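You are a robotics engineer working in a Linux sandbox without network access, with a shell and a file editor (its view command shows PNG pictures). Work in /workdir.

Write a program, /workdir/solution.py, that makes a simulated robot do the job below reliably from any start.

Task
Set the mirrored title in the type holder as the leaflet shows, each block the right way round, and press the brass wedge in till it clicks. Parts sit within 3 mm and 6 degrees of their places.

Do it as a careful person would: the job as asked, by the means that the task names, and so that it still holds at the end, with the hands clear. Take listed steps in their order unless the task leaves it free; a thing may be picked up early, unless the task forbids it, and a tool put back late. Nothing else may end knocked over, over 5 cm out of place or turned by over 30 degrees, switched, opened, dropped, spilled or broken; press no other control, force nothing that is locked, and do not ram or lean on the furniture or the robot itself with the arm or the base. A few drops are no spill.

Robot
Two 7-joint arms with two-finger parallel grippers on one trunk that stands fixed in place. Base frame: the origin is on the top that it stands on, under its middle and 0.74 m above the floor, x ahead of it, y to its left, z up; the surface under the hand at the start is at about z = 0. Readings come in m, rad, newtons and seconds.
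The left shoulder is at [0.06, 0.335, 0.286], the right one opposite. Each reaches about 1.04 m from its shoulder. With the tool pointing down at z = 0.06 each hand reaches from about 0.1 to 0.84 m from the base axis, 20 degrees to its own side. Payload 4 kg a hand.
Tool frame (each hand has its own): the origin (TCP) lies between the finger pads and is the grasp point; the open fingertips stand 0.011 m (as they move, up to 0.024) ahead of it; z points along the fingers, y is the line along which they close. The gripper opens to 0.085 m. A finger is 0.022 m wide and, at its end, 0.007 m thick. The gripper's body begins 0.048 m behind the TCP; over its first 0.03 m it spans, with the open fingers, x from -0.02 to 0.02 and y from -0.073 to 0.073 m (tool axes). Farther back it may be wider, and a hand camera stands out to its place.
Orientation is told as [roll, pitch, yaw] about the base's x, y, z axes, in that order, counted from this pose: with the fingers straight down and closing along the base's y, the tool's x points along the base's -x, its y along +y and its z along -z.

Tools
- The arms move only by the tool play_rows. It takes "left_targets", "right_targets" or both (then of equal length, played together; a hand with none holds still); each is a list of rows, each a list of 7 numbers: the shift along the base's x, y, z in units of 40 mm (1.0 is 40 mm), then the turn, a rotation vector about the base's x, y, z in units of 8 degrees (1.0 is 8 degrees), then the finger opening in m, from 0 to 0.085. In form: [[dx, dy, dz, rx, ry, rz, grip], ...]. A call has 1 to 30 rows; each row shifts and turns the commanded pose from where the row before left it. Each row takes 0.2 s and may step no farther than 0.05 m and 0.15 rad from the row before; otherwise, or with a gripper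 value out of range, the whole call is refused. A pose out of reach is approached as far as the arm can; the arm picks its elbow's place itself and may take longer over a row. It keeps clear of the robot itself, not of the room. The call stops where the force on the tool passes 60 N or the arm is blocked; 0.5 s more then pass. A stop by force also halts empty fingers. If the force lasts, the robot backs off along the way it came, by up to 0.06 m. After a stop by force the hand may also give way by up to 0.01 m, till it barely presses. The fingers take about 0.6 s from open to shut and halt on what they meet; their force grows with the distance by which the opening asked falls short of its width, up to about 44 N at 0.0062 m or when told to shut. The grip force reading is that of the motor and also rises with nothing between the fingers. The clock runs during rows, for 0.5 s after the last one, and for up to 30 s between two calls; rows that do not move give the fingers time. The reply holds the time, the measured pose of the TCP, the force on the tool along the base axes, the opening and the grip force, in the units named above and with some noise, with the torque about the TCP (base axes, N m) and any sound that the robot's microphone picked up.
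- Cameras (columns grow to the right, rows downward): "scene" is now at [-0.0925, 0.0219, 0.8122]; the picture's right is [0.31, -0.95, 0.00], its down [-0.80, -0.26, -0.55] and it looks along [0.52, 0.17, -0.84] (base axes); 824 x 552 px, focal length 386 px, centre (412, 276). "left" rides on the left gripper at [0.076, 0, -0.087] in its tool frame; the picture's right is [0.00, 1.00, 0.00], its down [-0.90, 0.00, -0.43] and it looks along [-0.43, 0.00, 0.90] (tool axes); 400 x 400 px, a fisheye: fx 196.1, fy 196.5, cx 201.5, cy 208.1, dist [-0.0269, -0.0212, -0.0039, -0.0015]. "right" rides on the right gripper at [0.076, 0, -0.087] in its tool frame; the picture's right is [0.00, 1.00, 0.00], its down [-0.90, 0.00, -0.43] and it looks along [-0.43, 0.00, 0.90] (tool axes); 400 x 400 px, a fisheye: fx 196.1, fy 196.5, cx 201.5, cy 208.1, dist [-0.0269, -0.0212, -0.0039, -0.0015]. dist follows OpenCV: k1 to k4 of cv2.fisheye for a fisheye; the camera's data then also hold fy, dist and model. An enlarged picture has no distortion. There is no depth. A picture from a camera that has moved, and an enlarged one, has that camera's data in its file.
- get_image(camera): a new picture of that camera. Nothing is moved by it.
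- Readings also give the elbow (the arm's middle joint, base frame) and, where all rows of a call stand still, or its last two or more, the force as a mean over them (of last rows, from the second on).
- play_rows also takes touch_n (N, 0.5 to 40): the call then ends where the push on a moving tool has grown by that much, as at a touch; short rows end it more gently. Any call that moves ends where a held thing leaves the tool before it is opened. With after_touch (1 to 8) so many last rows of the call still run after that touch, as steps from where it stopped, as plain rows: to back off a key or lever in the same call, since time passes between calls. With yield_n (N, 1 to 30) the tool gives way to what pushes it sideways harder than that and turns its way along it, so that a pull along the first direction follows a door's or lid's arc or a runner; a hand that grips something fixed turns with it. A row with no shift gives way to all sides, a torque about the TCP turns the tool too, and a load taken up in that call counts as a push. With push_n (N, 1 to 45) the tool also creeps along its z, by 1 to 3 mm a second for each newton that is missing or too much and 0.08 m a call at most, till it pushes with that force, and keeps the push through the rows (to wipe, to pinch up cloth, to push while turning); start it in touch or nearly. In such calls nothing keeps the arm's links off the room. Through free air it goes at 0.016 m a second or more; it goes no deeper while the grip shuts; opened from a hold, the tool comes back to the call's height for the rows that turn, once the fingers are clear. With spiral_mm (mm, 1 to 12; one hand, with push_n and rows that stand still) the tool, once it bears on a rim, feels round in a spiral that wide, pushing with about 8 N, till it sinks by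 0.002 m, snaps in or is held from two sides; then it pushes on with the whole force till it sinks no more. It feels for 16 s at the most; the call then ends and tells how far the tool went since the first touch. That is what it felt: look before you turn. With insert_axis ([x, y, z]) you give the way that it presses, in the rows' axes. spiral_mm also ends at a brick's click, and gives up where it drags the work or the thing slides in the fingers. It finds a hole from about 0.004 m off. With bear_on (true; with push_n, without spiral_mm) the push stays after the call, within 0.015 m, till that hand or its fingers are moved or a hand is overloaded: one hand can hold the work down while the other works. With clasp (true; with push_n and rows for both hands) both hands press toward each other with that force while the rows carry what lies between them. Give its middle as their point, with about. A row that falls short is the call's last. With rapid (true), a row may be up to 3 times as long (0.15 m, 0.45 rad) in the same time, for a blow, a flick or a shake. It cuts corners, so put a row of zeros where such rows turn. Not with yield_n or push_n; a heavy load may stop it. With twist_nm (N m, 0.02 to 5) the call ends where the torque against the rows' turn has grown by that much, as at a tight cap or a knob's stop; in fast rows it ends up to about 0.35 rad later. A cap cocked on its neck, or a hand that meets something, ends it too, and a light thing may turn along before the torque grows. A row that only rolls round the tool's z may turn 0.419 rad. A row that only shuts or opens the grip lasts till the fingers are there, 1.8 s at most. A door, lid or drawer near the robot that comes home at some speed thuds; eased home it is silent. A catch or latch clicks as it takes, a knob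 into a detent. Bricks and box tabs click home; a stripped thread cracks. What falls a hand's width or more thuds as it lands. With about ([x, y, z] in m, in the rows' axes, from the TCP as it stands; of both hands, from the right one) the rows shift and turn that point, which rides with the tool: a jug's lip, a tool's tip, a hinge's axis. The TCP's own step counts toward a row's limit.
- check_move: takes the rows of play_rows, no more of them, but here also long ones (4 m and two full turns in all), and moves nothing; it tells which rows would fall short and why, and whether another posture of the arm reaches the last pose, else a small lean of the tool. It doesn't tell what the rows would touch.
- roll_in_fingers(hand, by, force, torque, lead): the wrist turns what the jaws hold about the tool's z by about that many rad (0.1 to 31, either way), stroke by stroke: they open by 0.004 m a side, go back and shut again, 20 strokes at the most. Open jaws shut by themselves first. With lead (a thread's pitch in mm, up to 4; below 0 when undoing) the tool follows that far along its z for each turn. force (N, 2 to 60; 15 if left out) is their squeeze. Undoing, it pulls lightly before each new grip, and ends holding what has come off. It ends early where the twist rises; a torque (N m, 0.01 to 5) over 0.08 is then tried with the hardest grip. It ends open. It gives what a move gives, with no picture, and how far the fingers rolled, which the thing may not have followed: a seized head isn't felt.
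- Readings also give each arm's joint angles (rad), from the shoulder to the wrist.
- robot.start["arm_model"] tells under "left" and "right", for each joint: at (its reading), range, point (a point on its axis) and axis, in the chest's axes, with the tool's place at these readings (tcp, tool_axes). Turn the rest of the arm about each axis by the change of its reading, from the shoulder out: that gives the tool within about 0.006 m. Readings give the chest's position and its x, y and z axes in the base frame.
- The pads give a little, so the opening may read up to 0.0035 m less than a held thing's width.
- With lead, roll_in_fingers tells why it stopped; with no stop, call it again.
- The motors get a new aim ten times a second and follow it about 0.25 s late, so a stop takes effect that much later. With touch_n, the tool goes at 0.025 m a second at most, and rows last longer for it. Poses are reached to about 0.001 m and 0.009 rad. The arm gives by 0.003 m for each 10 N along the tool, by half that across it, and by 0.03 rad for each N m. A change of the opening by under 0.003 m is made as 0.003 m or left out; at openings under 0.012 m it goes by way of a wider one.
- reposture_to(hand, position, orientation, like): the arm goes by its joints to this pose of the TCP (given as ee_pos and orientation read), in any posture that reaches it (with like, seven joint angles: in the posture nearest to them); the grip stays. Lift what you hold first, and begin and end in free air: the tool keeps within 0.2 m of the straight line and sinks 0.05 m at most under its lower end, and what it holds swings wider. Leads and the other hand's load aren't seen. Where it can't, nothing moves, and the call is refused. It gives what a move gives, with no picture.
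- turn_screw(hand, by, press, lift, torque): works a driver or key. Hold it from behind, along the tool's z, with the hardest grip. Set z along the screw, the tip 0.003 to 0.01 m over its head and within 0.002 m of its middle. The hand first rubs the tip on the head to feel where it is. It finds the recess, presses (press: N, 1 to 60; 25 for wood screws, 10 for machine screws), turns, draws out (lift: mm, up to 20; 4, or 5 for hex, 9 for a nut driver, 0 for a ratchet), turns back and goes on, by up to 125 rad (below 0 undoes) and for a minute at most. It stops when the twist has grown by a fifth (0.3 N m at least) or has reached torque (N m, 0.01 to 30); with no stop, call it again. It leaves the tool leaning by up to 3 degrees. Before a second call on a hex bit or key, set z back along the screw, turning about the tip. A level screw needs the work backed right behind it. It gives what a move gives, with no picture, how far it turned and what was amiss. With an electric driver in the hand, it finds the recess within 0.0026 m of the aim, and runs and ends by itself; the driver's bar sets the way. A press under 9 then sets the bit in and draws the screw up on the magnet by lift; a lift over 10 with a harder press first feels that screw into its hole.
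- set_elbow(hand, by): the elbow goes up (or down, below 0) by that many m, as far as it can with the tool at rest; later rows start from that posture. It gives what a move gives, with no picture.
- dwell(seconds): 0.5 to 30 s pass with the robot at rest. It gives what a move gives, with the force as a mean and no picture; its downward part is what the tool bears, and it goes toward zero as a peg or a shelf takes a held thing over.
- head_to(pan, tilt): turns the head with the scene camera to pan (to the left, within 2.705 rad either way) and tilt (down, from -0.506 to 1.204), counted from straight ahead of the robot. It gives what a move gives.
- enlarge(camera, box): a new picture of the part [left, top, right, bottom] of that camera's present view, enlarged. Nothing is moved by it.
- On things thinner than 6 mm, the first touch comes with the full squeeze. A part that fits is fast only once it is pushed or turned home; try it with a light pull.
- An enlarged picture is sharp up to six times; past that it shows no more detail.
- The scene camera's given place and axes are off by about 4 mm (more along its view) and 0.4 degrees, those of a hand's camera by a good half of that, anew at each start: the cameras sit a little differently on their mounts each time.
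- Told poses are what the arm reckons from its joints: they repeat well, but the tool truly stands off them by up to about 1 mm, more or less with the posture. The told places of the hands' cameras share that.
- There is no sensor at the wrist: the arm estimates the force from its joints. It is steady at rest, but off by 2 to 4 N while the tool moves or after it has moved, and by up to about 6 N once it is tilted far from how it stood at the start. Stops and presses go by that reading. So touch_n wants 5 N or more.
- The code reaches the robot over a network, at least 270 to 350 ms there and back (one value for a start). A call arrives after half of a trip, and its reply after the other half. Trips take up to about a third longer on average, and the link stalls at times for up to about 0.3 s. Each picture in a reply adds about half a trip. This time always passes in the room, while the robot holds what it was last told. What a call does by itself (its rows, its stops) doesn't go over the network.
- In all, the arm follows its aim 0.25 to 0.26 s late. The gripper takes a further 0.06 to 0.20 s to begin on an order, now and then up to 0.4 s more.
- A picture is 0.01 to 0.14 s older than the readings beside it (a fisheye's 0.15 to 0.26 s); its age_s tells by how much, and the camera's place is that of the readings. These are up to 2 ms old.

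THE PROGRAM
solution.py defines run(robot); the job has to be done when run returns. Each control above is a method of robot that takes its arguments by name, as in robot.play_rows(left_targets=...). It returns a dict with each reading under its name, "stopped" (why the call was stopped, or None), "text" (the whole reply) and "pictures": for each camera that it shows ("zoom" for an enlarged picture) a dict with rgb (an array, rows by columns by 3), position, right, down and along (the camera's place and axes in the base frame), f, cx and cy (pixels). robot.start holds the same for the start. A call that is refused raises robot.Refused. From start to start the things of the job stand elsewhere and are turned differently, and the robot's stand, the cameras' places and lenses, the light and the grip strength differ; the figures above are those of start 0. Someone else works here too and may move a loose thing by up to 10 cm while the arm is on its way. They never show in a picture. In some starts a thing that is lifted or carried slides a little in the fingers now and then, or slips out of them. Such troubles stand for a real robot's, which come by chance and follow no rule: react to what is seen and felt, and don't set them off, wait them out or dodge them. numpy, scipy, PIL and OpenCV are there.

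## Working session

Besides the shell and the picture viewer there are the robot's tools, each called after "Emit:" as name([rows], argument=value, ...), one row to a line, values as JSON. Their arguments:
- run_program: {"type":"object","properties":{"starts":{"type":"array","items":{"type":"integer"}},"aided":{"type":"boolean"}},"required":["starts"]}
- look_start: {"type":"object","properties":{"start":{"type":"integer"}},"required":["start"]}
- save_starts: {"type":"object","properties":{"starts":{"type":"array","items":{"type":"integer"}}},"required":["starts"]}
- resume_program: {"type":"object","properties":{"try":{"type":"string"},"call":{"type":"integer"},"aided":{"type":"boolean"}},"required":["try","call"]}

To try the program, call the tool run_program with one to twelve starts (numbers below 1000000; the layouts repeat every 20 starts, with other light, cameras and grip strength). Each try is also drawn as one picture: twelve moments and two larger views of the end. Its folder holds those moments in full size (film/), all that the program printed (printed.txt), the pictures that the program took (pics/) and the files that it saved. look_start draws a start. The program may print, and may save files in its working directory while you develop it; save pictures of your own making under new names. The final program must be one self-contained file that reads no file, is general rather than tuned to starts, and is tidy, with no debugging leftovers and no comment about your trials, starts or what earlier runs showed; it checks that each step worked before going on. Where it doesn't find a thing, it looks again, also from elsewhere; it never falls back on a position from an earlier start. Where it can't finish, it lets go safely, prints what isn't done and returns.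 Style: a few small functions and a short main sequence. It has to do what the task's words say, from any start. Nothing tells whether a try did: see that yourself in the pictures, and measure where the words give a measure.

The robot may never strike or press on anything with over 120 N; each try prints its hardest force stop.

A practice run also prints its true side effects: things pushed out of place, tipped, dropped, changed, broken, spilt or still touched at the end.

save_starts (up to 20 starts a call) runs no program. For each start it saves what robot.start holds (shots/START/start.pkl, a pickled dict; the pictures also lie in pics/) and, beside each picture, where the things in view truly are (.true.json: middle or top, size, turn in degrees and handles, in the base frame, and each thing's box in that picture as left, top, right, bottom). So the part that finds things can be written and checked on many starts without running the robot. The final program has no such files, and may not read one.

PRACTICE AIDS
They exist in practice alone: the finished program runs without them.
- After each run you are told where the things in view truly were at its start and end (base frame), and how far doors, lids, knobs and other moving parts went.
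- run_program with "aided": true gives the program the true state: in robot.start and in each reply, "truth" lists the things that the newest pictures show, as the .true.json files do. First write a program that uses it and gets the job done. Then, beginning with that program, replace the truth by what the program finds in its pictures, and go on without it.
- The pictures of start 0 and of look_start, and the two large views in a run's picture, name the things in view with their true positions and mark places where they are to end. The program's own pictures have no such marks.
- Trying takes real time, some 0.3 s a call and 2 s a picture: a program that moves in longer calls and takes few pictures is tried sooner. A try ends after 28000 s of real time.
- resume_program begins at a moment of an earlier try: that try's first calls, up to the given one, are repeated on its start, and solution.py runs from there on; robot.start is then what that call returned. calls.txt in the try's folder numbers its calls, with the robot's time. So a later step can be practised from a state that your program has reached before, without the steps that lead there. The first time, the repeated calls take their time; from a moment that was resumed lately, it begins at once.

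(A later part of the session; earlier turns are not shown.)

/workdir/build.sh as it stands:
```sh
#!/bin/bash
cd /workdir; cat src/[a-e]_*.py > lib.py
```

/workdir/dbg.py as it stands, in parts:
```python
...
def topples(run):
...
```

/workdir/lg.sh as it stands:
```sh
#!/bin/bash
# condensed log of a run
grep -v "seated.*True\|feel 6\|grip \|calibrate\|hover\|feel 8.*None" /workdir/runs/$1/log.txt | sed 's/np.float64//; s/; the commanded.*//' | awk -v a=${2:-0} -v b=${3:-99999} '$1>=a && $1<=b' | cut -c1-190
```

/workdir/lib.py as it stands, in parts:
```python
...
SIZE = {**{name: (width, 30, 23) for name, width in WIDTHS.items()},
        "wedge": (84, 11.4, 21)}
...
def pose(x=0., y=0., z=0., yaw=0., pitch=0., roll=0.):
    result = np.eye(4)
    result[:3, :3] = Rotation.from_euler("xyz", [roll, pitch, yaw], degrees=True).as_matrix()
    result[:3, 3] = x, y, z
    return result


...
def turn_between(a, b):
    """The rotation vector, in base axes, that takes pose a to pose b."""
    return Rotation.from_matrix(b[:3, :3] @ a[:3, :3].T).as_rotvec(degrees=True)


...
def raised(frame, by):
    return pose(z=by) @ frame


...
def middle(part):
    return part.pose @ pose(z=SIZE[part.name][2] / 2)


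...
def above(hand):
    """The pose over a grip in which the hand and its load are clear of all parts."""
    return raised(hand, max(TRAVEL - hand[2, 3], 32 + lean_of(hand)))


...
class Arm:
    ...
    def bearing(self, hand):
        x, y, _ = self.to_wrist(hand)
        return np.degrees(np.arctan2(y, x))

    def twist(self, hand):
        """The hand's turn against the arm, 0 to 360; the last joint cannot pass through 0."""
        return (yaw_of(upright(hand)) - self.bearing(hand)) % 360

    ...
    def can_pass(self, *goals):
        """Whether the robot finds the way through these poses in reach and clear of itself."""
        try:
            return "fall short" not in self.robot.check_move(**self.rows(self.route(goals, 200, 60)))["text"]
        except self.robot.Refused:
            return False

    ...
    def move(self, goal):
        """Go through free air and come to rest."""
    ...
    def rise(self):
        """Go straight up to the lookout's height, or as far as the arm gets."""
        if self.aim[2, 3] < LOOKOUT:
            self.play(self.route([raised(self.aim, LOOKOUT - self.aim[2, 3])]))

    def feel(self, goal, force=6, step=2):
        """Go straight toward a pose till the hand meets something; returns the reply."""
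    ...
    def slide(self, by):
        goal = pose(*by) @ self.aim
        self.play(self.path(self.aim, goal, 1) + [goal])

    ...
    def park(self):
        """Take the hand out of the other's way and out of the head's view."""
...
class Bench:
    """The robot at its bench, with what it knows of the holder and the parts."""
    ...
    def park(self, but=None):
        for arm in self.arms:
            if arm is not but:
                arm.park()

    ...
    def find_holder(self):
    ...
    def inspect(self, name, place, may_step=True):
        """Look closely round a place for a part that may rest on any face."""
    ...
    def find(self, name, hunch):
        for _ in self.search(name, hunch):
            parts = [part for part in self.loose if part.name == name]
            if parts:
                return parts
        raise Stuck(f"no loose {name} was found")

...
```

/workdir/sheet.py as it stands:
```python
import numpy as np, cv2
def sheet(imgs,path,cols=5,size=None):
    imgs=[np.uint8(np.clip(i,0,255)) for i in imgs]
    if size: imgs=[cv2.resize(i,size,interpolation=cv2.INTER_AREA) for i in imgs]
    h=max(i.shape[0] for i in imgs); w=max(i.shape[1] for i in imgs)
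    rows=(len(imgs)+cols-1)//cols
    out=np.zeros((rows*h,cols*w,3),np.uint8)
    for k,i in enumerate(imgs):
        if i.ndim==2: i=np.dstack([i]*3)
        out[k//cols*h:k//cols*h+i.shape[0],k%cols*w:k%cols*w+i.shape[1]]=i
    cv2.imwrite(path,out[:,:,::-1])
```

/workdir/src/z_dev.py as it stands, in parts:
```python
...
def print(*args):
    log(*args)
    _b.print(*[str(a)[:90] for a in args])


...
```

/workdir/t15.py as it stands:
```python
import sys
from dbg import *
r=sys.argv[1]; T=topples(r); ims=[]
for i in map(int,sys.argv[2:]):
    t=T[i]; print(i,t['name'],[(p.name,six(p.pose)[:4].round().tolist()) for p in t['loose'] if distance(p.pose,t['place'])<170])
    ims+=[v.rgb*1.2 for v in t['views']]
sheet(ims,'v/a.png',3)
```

```bash
cd /workdir; ./lg.sh 019_start15 | awk '/left the tool|did not get|does not get/{print; c=5; next} c>0{print; c--}' | head -32; echo; for r in 019_start15 019_start3 019_start9; do ./lg.sh $r | awk '/CHAOS/{f=1} f' | head -16; echo; done; grep -h "seated" runs/019_start3/log.txt | tail -3; cat > t16.py <<'E'
import sys
from dbg import *
ims=[]
for r in sys.argv[1:]:
    r,*ix=r.split(':')
    T=[t for t in topples(r) if t['name']=='wedge']
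    for i in map(int,ix):
        t=T[i]; print(r,i,[(x['centre'],x['size'],x['yaw'],x['tilt']) for x in t['truth'] if 'wedge' in x['name']])
        ims+=[v.rgb*1.2 for v in t['views']]
sheet(ims,'v/a.png',3)
E
python t16.py 019_start15:0 019_start3:0 019_start9:-1
```

```text
    82 stopped in row 4 (right hand): the held thing left the tool
    98    lumps Y [234.0, 160.0] [[235.0, 162.0, 20.0]]
    98    stray Y [([235.2, 160.9, 6.7, 86.2, -0.0, -0.5], (0.97))]
    98 PLAN Y Y right last [235.2, 160.9, 6.7, 86.2, -0.0, -0.5] -> [288.2, 16.6, 8.1, -90.2, 0.1, 0.0] leans 1 0 cpu 0
   137 PLAN B B right last [187.0, 168.8, 6.1, -124.7, 0.0, 0.0] -> [288.1, -5.9, 8.0, -90.2, 0.1, 0.0] leans 0 0 cpu 0
   165 PLAN A A right last [276.6, 256.3, 1.9, 164.3, 0.0, 0.0] -> [288.0, -29.4, 8.0, -90.2, 0.1, 0.0] leans 0 0 cpu 0
   307 stopped in row 5 (left hand): the held thing left the tool
   329    lumps L [176.0, 393.0] [[189.0, 362.0, 15.0], [127.0, 473.0, 23.0]]
   350    lumps L [189.0, 362.0] [[189.0, 360.0, 14.0]]
   350    stray L [([194.2, 368.2, 8.2, 53.1, -87.9, -2.3], (0.79))]
   366 PLAN L L right  [194.2, 368.2, 8.2, 53.1, -87.9, -2.3] -> [189.6, 174.0, 12.2, -111.2, -89.9, 156.0] leans 15 15 cpu 10
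   394 the fingers did not get hold of L; trying again
   418    lumps L [188.0, 360.0] [[226.0, 439.0, 15.0]]
   436    lumps L [226.0, 439.0] [[225.0, 441.0, 15.0], [213.0, 502.0, 35.0]]
   436    stray L [([231.5, 449.2, 8.8, 36.6, 89.5, 165.9], (0.84))]
   450 PLAN L L left  [231.5, 449.2, 8.8, 36.6, 89.5, 165.9] -> [269.7, 213.6, 12.2, 68.8, 89.9, -156.0] leans 15 15 cpu 8
   508    lumps L [262.0, 205.0] [[264.0, 207.0, 19.0]]
   540 stopped in row 6 (right hand): the held thing left the tool
   555    lumps L [262.0, 204.0] []
   584    lumps L [262.0, 196.0] []
   604    lumps L [262.0, 306.0] []
   625    lumps L [372.0, 195.0] []
   644    lumps L [152.0, 196.0] [[154.0, 169.0, 19.0]]
   738 the right hand does not get there; trying again
   763    lumps L [256.0, 201.0] [[262.0, 206.0, 18.0]]
   763    stray L [([269.1, 213.5, 15.4, -141.9, -87.7, -173.7], (0.91))]
   782 PLAN L L right  [269.1, 213.5, 15.4, -141.9, -87.7, -173.7] -> [150.9, 36.0, 3.0, 134.8, -0.0, -0.1] leans 32 60 cpu 3
   837    lumps L [152.0, 36.0] [[151.0, 37.0, 15.0]]
   837    stray L [([150.8, 37.7, 0.5, 134.2, 0.4, 0.2], (0.93))]

  1080 CHAOS drop of wedge; trying again
  1096    lumps wedge [253.0, -31.0] [[257.0, -71.0, 27.0]]
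  1120    lumps wedge [257.0, -71.0] [[288.0, -71.0, 27.0]]
  1120    stray wedge []
  1158    lumps wedge [261.0, -24.0] [[258.0, -71.0, 26.0]]
  1183    lumps wedge [258.0, -71.0] [[289.0, -71.0, 27.0]]
  1183    stray wedge []
  1212    lumps wedge [151.0, -24.0] []
  1234    lumps wedge [260.0, -134.0] [[291.0, -70.0, 22.0]]
  1256    lumps wedge [291.0, -70.0] [[232.0, -71.0, 27.0]]
  1256    stray wedge []
  1283    lumps wedge [261.0, 86.0] []
  1304    lumps wedge [371.0, -25.0] [[292.0, -71.0, 28.0]]
  1325    lumps wedge [292.0, -71.0] [[233.0, -71.0, 27.0]]
  1325    stray wedge []
  1375    lumps wedge [150.0, -134.0] []

   576 CHAOS drop of wedge; trying again
   591    lumps wedge [169.0, -72.0] [[132.0, -93.0, 24.0]]
   615    lumps wedge [132.0, -93.0] [[130.0, -89.0, 27.0]]
   615    stray wedge [([132.9, -93.6, 9.7, -44.4, -0.3, -1.6], (0.67))]
   638 Not finished: wedge cannot be gripped

   691 CHAOS drop of wedge; trying again
   705    lumps wedge [253.0, 92.0] [[242.0, 20.0, 44.0]]
   730    lumps wedge [242.0, 20.0] [[227.0, 35.0, 35.0]]
   730    stray wedge [([231.3, 47.7, 36.9, 135.8, 0.0, -90.7], (0.93))]
   751 PLAN wedge wedge right  [231.3, 47.7, 36.9, 135.8, 0.0, -90.7] -> [415.1, 60.7, 45.2, -147.0, -89.9, 101.8] leans 45 45 cpu 1
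   772 CHAOS drop of wedge; trying again
   791    lumps wedge [209.0, 54.0] [[175.0, 53.0, 13.0]]
   817    lumps wedge [175.0, 53.0] [[169.0, 47.0, 12.0]]
   817    stray wedge [([176.4, 39.4, 7.0, 51.5, 0.3, -95.9], (0.73))]
   834 Not finished: wedge cannot be gripped

   545    seated R True 0.76 [0.0, -0.1, -0.0, -0.5, -0.1, 0.1]
   545    seated I True 0.96 [-0.2, -0.4, -0.1, -0.6, 0.1, 0.1]
   545    seated G True 0.93 [-0.1, -0.3, -0.4, -0.3, 0.0, -0.1]
019_start15 0 [([0.26, -0.072, 0.02], [0.012, 0.084, 0.021], -90.0, 0)]
019_start3 0 [([0.133, -0.093, 0.02], [0.012, 0.084, 0.021], -134.0, 0)]
019_start9 -1 [([0.167, 0.045, 0.006], [0.012, 0.084, 0.021], 140.0, 90)]
```

View /workdir/v/a.png

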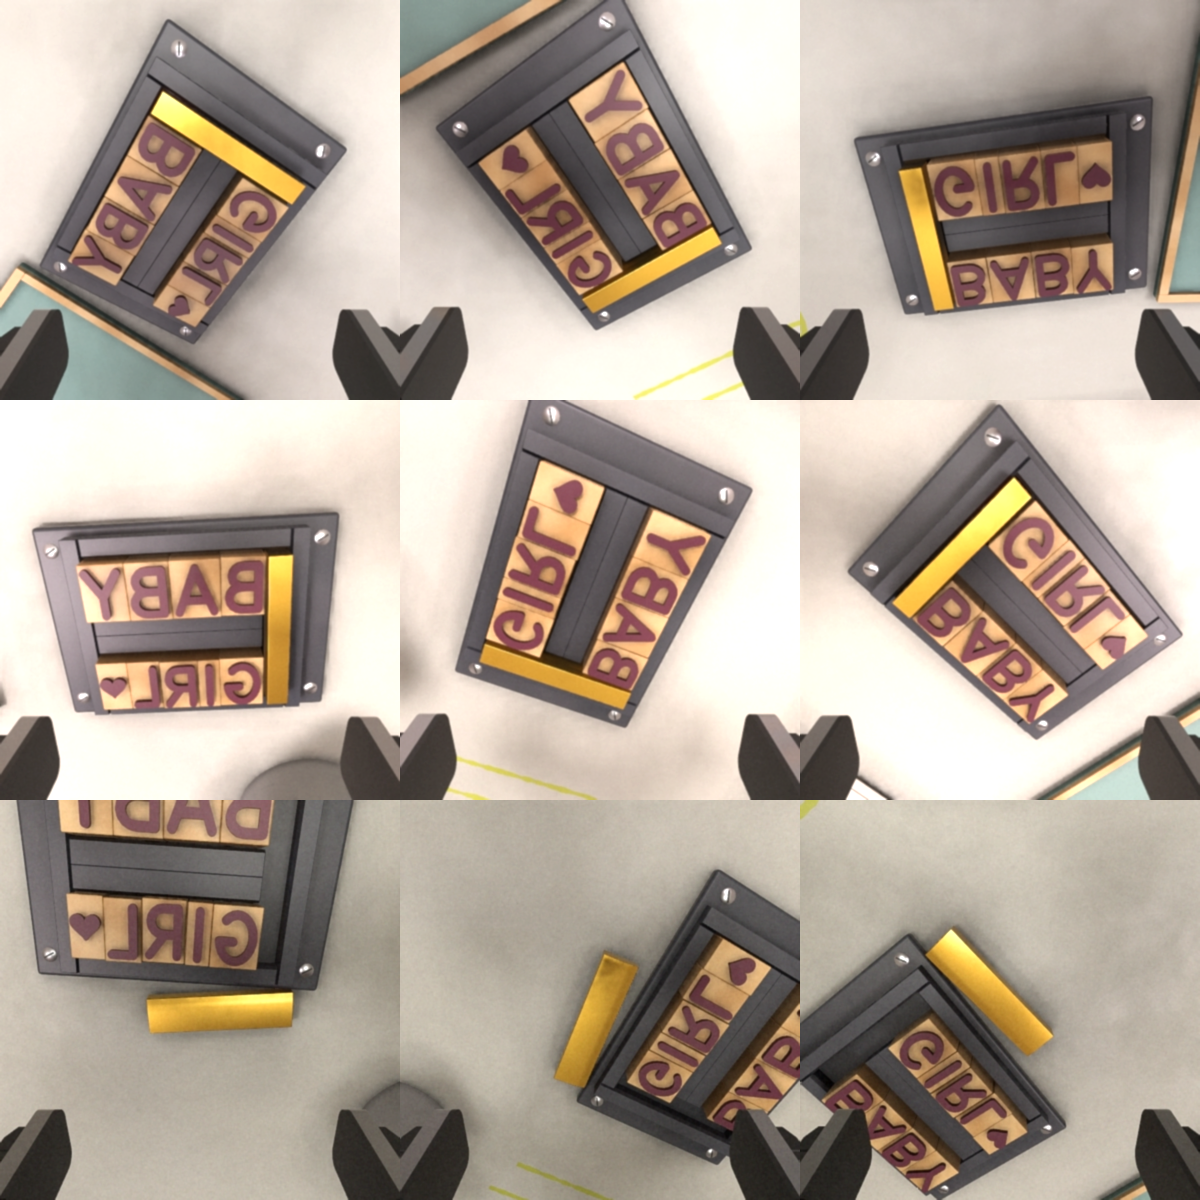

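```bash
cd /workdir && awk '$1>=290 && $1<=400 || $1>=450 && $1<=560 || $1>=640 && $1<=790' runs/019_start15/log.txt | sed 's/np.float64//; s/; the commanded.*//' | cut -c1-180; python - <<'E'
from dbg import *
T=topples('019_start15'); ims=[]
for i,t in enumerate(T):
    if t['name']=='L':
        print(i,t['place'][:2,3].round(),[(x['centre'],x['yaw'],x['tilt']) for x in t['truth'] if x['name']=='type block' and round(x['size'][0]*1000)==18])
E
python t15.py 019_start15 3 6 7
```

```text
   298    hover [1.2, 0.5, 0.4, -0.6, -1.1, 0.6]
   302    feel 8 [0.7, 0.4, 0.3] None 
   307 stopped in row 5 (left hand): the held thing left the tool
   329    lumps L [176.0, 393.0] [[189.0, 362.0, 15.0], [127.0, 473.0, 23.0]]
   350    lumps L [189.0, 362.0] [[189.0, 360.0, 14.0]]
   350    stray L [([194.2, 368.2, 8.2, 53.1, -87.9, -2.3], (0.79))]
   366 PLAN L L right  [194.2, 368.2, 8.2, 53.1, -87.9, -2.3] -> [189.6, 174.0, 12.2, -111.2, -89.9, 156.0] leans 15 15 cpu 10
   386    hover [0.2, 0.1, -1.4, -0.0, -0.0, -0.8]
   390    feel 8 [0.4, 0.4, 0.3] None 
   394 the fingers did not get hold of L; trying again
   450 PLAN L L left  [231.5, 449.2, 8.8, 36.6, 89.5, 165.9] -> [269.7, 213.6, 12.2, 68.8, 89.9, -156.0] leans 15 15 cpu 8
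   463    hover [0.8, -0.5, 0.6, -0.0, -0.0, -0.7]
   467    feel 8 [0.3, 0.7, -0.1] None 
   480    feel 6 [0.9, 0.3, 9.4] stopped in row 12 (left hand): 
   508    lumps L [262.0, 205.0] [[264.0, 207.0, 19.0]]
   508    stray L [([271.2, 214.3, 15.9, -137.4, -88.5, -179.0], (0.79))]
   522 PLAN L L right  [271.2, 214.3, 15.9, -137.4, -88.5, -179.0] -> [221.4, 165.7, 3.2, 44.8, -0.1, 0.0] leans 62 30 cpu 2
   530    hover [-0.7, -0.8, -0.4, -0.0, -0.0, 1.1]
   534    feel 8 [-1.4, -1.0, 3.2] stopped in row 6 (right hand): 
   540 stopped in row 6 (right hand): the held thing left the tool
   555    lumps L [262.0, 204.0] []
   644    lumps L [152.0, 196.0] [[154.0, 169.0, 19.0]]
   644    stray L [([162.2, 161.8, 14.6, -5.1, -89.5, -31.4], (0.78))]
   659 PLAN L L right  [162.2, 161.8, 14.6, -5.1, -89.5, -31.4] -> [269.7, 213.6, 12.2, -111.2, -89.9, 156.0] leans 0 0 cpu 9
   675    hover [0.3, -0.2, -0.6, -0.0, 0.0, -0.4]
   680    feel 8 [-0.3, -0.3, -0.4] None 
   691    feel 6 [-0.1, 0.3, 10.4] stopped in row 12 (right hand) 
   710    lumps L [261.0, 206.0] [[262.0, 206.0, 18.0]]
   710    stray L [([269.8, 214.0, 14.6, -156.3, -88.5, -159.0], (0.86))]
   724 PLAN L L right  [269.8, 214.0, 14.6, -156.3, -88.5, -159.0] -> [221.4, 165.7, 3.2, 44.8, -0.1, 0.0] leans 61 30 cpu 2
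   734    hover [0.4, -0.3, -0.1, -0.0, -0.0, -0.1]
   738 the right hand does not get there; trying again
   763    lumps L [256.0, 201.0] [[262.0, 206.0, 18.0]]
   763    stray L [([269.1, 213.5, 15.4, -141.9, -87.7, -173.7], (0.91))]
   782 PLAN L L right  [269.1, 213.5, 15.4, -141.9, -87.7, -173.7] -> [150.9, 36.0, 3.0, 134.8, -0.0, -0.1] leans 32 60 cpu 3
1 [152. 416.] [([0.156, 0.401, 0.012], 100.0, 0)]
2 [176. 393.] [([0.187, 0.36, 0.009], -45.0, 90)]
3 [189. 362.] [([0.187, 0.36, 0.009], -45.0, 90)]
4 [188. 360.] [([0.224, 0.441, 0.009], -55.0, 90)]
5 [226. 439.] [([0.224, 0.441, 0.009], -55.0, 90)]
6 [262. 205.] [([0.263, 0.206, 0.015], -99.0, 90)]
7 [262. 204.] [([0.153, 0.168, 0.015], -83.0, 90)]
8 [262. 196.] [([0.153, 0.168, 0.015], -83.0, 90)]
9 [262. 306.] [([0.153, 0.168, 0.015], -83.0, 90)]
10 [372. 195.] [([0.153, 0.168, 0.015], -83.0, 90)]
11 [152. 196.] [([0.153, 0.168, 0.015], -83.0, 90)]
12 [261. 206.] [([0.261, 0.206, 0.015], -99.0, 90)]
13 [256. 201.] [([0.261, 0.206, 0.015], -99.0, 90)]
14 [152.  36.] [([0.15, 0.037, 0.012], 134.0, 0)]
3 L [('G', [300.0, 391.0, -3.0, 136.0]), ('R', [181.0, 227.0, -1.0, 84.0])]
6 L [('I', [298.0, 152.0, 4.0, 84.0]), ('R', [177.0, 226.0, 3.0, 84.0]), ('wedge', [227.0, 103.0, 5.0, -7.0])]
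7 L [('I', [298.0, 152.0, 3.0, 84.0]), ('R', [177.0, 226.0, 3.0, 84.0]), ('wedge', [227.0, 103.0, 5.0, -7.0])]
```

View /workdir/v/a.png

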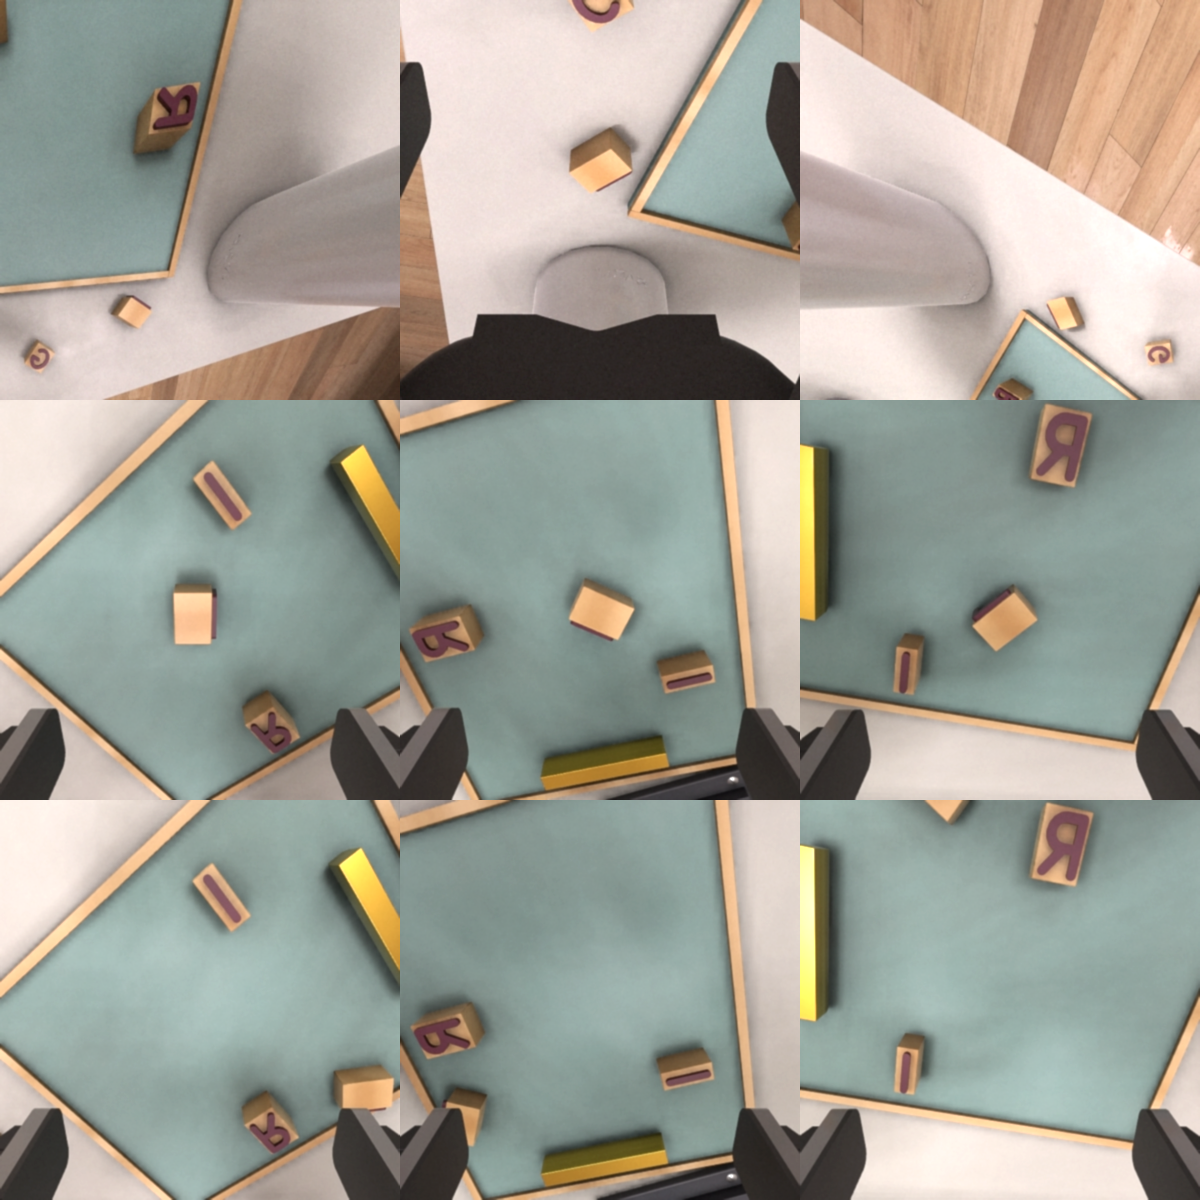

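```bash
cd /workdir && cat > explore3.py <<'E'


def run(robot):
    bench = Bench(robot)
    bench.find_holder()
    arm = bench.setter
    bench.park(but=arm)
    spot = bench.holder @ pose(-170, 60)
    base = pose(*spot[:3, 3], arm.bearing(spot))
    arm.opening = 35
    for lean, flip in ((0, 0), (50, 0), (55, 0), (60, 0), (64, 0), (36, 180), (40, 180), (44, 180), (48, 180), (52, 180)):
        # the wrist leans to the left; flip puts the camera on the low side
        hand = base @ pose(yaw=100) @ pose(pitch=lean) @ pose(yaw=flip)
        if not arm.can_pass(raised(hand, 110), raised(hand, 45)):
            print(lean, flip, "no"); continue
        try:
            arm.move(raised(hand, 110)); arm.move(raised(hand, 45))
            r = arm.feel(raised(hand, -5))
            print(lean, flip, "tip z", round(arm.hand[2, 3], 1), "corner", round(11 * np.sin(np.radians(lean)), 1), str(r["stopped"])[:110], r["right_ft_torque"], r["right_elbow"])
            arm.move(raised(hand, 110))
        except Trouble as t:
            print(lean, flip, t)
    for name in ("wedge", "R"):
        part = bench.find(name, spot)[0]
        bench.inspect(name, part.pose)
        part = bench.find(name, spot)[0]
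        top = min((middle(part) @ pose(z=SIZE[name][2] / 2, yaw=y) for y in (0, 90, 180, 270)), key=lambda h: abs(arm.twist(h) - 180))
        arm.opening = 0
        arm.move(above(top)); arm.move(raised(top, 10))
        r = arm.feel(raised(top, -5))
        print(name, "touch", np.round((arm.hand - top)[:3, 3], 1), r["right_wrist_force"])
        arm.slide((0, 0, -1))
        arm.slide(bench.holder[:3, 1] * (20 if name == "wedge" else 0) + bench.holder[:3, 0] * (15 if name == "wedge" else -20))
        print(robot.dwell(seconds=.5)["right_wrist_force"])
        arm.rise()
        bench.inspect(name, part.pose)
        new = bench.find(name, spot)[0]
        print(name, "moved", np.round((inv(bench.holder) @ new.pose - inv(bench.holder) @ part.pose)[:3, 3], 1), np.round(turn_between(part.pose, new.pose), 1))
    bench.park()
E
./build.sh; cat lib.py explore3.py > solution.py; grep -h "feel 6\|PLAN" runs/017_start4/log.txt runs/019_start15/log.txt | grep -A1 "leans .. 60" | cut -c1-150
```

```text
   177 PLAN A A right  [294.2, 25.5, 23.6, -114.8, -0.6, -179.5] -> [236.7, 150.5, 15.5, 70.9, 90.0, 26.1] leans 31 60 cpu 5
   207    feel 6 [0.3, -0.0, 5.2] stopped in row 15 (right hand) 
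   244 PLAN A A right  [237.2, 151.0, 12.7, 28.6, -89.1, -163.4] -> [238.0, 222.3, 3.1, 179.8, 0.0, -0.0] leans 31 60 cpu 1
   271    feel 6 [0.3, 0.1, 4.2] stopped in row 15 (right hand) 
--
   513 PLAN L L right  [189.9, 135.0, 9.9, -118.0, 87.6, -175.0] -> [386.1, 87.4, 3.0, -45.2, 0.0, 0.0] leans 32 60 cpu 3
   541    feel 6 [0.4, -0.2, 11.3] stopped in row 12 (right hand) 
--
   763 PLAN I I right  [367.7, 55.1, 20.9, -144.8, 0.0, 90.0] -> [350.8, 122.9, 3.0, 89.8, -0.0, -0.0] leans 30 60 cpu 3
   808 PLAN I I right  [367.7, 55.1, 21.7, -145.6, 0.2, 90.0] -> [350.8, 122.9, 3.0, 89.8, -0.0, -0.0] leans 30 60 cpu 2
   851 PLAN I I right  [367.8, 54.9, 20.9, -145.0, 0.1, 90.3] -> [350.8, 122.9, 3.0, 89.8, -0.0, -0.0] leans 30 60 cpu 2
   896 PLAN I I right  [367.9, 55.0, 21.1, -144.9, 0.1, 90.1] -> [350.8, 122.9, 3.0, 89.8, -0.0, -0.0] leans 30 60 cpu 3
   942 PLAN I I right  [367.6, 55.0, 21.5, -145.1, 0.1, 90.4] -> [350.8, 122.9, 3.0, 89.8, -0.0, -0.0] leans 30 60 cpu 2
   984 PLAN I I right  [368.1, 54.9, 21.2, -145.1, 0.2, 90.3] -> [350.8, 122.9, 3.0, 89.8, -0.0, -0.0] leans 30 60 cpu 2
  1028 PLAN I I right  [367.7, 55.4, 21.3, -145.2, 0.2, 90.1] -> [350.8, 122.9, 3.0, 89.8, -0.0, -0.0] leans 30 60 cpu 3
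  1072 PLAN I I right  [367.5, 54.9, 21.2, -145.3, 0.1, 90.4] -> [350.8, 122.9, 3.0, 89.8, -0.0, -0.0] leans 30 60 cpu 2
  1116 PLAN I I right  [367.7, 54.9, 21.0, -145.1, 0.3, 90.0] -> [350.8, 122.9, 3.0, 89.8, -0.0, -0.0] leans 30 60 cpu 3
  1161 PLAN I I right  [367.7, 55.2, 21.5, -145.2, 0.3, 89.9] -> [350.8, 122.9, 3.0, 89.8, -0.0, -0.0] leans 30 60 cpu 2
  1205 PLAN I I right  [367.6, 54.9, 21.3, -145.5, 0.2, 90.0] -> [350.8, 122.9, 3.0, 89.8, -0.0, -0.0] leans 30 60 cpu 3
  1252 PLAN I I right  [367.7, 55.0, 21.4, -144.8, 0.2, 90.2] -> [350.8, 122.9, 3.0, 89.8, -0.0, -0.0] leans 30 60 cpu 3
  1301 PLAN I I right  [367.7, 55.0, 21.2, -145.2, 0.1, 90.1] -> [350.8, 122.9, 3.0, 89.8, -0.0, -0.0] leans 30 60 cpu 2
  1342 PLAN I I right  [367.9, 55.1, 21.3, -145.1, 0.0, 89.9] -> [350.8, 122.9, 3.0, 89.8, -0.0, -0.0] leans 30 60 cpu 3
  1383 PLAN I I right  [367.8, 54.9, 21.0, -145.3, 0.1, 90.6] -> [350.8, 122.9, 3.0, 89.8, -0.0, -0.0] leans 31 60 cpu 2
  1425 PLAN I I right  [367.6, 55.1, 21.4, -145.2, 0.3, 90.3] -> [350.8, 122.9, 3.0, 89.8, -0.0, -0.0] leans 30 60 cpu 3
  1472 PLAN I I right  [367.8, 55.3, 21.0, -145.1, 0.0, 90.0] -> [350.8, 122.9, 3.0, 89.8, -0.0, -0.0] leans 30 60 cpu 2
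  1515 PLAN I I right  [367.7, 55.0, 21.1, -145.5, 0.2, 90.4] -> [350.8, 122.9, 3.0, 89.8, -0.0, -0.0] leans 30 60 cpu 3
    62 PLAN Y Y right last [237.0, 161.1, 1.5, 86.3, 0.0, -0.0] -> [288.2, 16.6, 8.1, -90.2, 0.1, 0.0] leans 0 0 cpu 0
--
   782 PLAN L L right  [269.1, 213.5, 15.4, -141.9, -87.7, -173.7] -> [150.9, 36.0, 3.0, 134.8, -0.0, -0.1] leans 32 60 cpu 3
   819    feel 6 [0.3, 0.2, 4.1] stopped in row 14 (right hand) 
```

Emit:
run_program(starts=[9], aided=true)

```text
start 9: the program crashed; ended at 319 s after 112 calls; force stops 0; side effects: none; picture: runs/020_start9/film.png
truly, at the start (base frame, m): type block middle [0.338, 0.25, 0.018], turned 52.0 degrees; type block middle [0.424, 0.252, 0.018], turned -135.0 degrees; type block middle [0.413, 0.338, 0.018], turned -133.0 degrees; type block middle [0.276, 0.297, 0.018], turned 42.0 degrees; type block middle [0.376, 0.294, 0.018], turned -127.0 degrees; type block middle [0.379, 0.398, 0.018], turned 60.0 degrees; type block middle [0.327, 0.336, 0.018], turned 50.0 degrees; type block middle [0.39, 0.189, 0.018], turned 48.0 degrees; type block middle [0.588, 0.253, 0.012], turned 134.0 degrees; locking wedge middle [0.301, 0.208, 0.017], turned -131.0 degrees; type board middle [0.362, 0.279, 0.005], turned -131.0 degrees; leaflet middle [0.653, 0.04, 0.133], turned -135.0 degrees; leaflet middle [0.349, -0.264, 0.133], turned -135.0 degrees; tie ribbon middle [0.119, -0.113, 0.001]
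truly, at the end (base frame, m): type block middle [0.338, 0.25, 0.018], turned 52.0 degrees; type block middle [0.424, 0.252, 0.018], turned -135.0 degrees; type block middle [0.413, 0.338, 0.018], turned -133.0 degrees; type block middle [0.276, 0.297, 0.018], turned 42.0 degrees; type block middle [0.376, 0.294, 0.018], turned -127.0 degrees; type block middle [0.379, 0.398, 0.018], turned 60.0 degrees; type block middle [0.327, 0.336, 0.018], turned 50.0 degrees; type block middle [0.39, 0.189, 0.018], turned 48.0 degrees; type block middle [0.588, 0.253, 0.012], turned 134.0 degrees; locking wedge middle [0.304, 0.19, 0.017], turned -131.0 degrees; type board middle [0.363, 0.279, 0.005], turned -131.0 degrees; leaflet middle [0.653, 0.04, 0.133], turned -135.0 degrees
0 0 tip z -0.1 corner 0.0 stopped in row 26 (right hand): the force on the tool changed by as much as was asked; the commanded pose now  [-0.14, 0.16, -0.04] [0.3231, -0.1301, 0.5459]
50 0 tip z 8.4 corner 8.4 stopped in row 22 (right hand): the force on the tool changed by as much as was asked; the commanded pose now  [0.02, 0.65, -0.36] [0.143, 0.034, 0.479]
55 0 tip z 9.4 corner 9.0 stopped in row 21 (right hand): the force on the tool changed by as much as was asked; the commanded pose now  [-0.01, 0.52, -0.4] [0.1281, 0.0469, 0.459]
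60 0 tip z 9.7 corner 9.5 stopped in row 21 (right hand): the force on the tool changed by as much as was asked; the commanded pose now  [0.0, 0.39, -0.47] [0.111, 0.0591, 0.438]
64 0 tip z 10.1 corner 9.9 stopped in row 22 (right hand): the force on the tool changed by as much as was asked; the commanded pose now  [-0.05, 0.4, -0.49] [0.0998, 0.067, 0.4186]
36 180 tip z 6.4 corner 6.5 stopped in row 22 (right hand): the force on the tool changed by as much as was asked; the commanded pose now  [0.12, 0.67, -0.27] [0.272, -0.0341, 0.497]
40 180 tip z 7.1 corner 7.1 stopped in row 22 (right hand): the force on the tool changed by as much as was asked; the commanded pose now  [0.01, 0.49, -0.31] [0.2589, -0.0201, 0.489]
44 180 tip z 7.8 corner 7.6 stopped in row 21 (right hand): the force on the tool changed by as much as was asked; the commanded pose now  [-0.03, 0.46, -0.37] [0.245, -0.005, 0.4789]
48 180 tip z 8.3 corner 8.2 stopped in row 21 (right hand): the force on the tool changed by as much as was asked; the commanded pose now  [0.14, 0.44, -0.56] [0.2319, 0.0081, 0.4681]
52 180 tip z 8.9 corner 8.7 stopped in row 22 (right hand): the force on the tool changed by as much as was asked; the commanded pose now  [0.23, 0.37, -0.21] [0.2177, 0.0222, 0.454]
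wedge touch [ 0.1 -0.2  0.7] [1.5, 0.2, 3.2]
[0.1, 2.9, 3.9]
wedge moved [10.9 14.2 -0.1] [  0.3   1.  179.4]
Traceback (most recent call last):
  File "solution.py", line 1106, in run
    arm.move(above(top)); arm.move(raised(top, 10))
    ~~~~~~~~^^^^^^^^^^^^
  File "solution.py", line 624, in move
    raise Trouble(f"the {self.side} hand does not get there")
<run_path>.Trouble: the right hand does not get there
```

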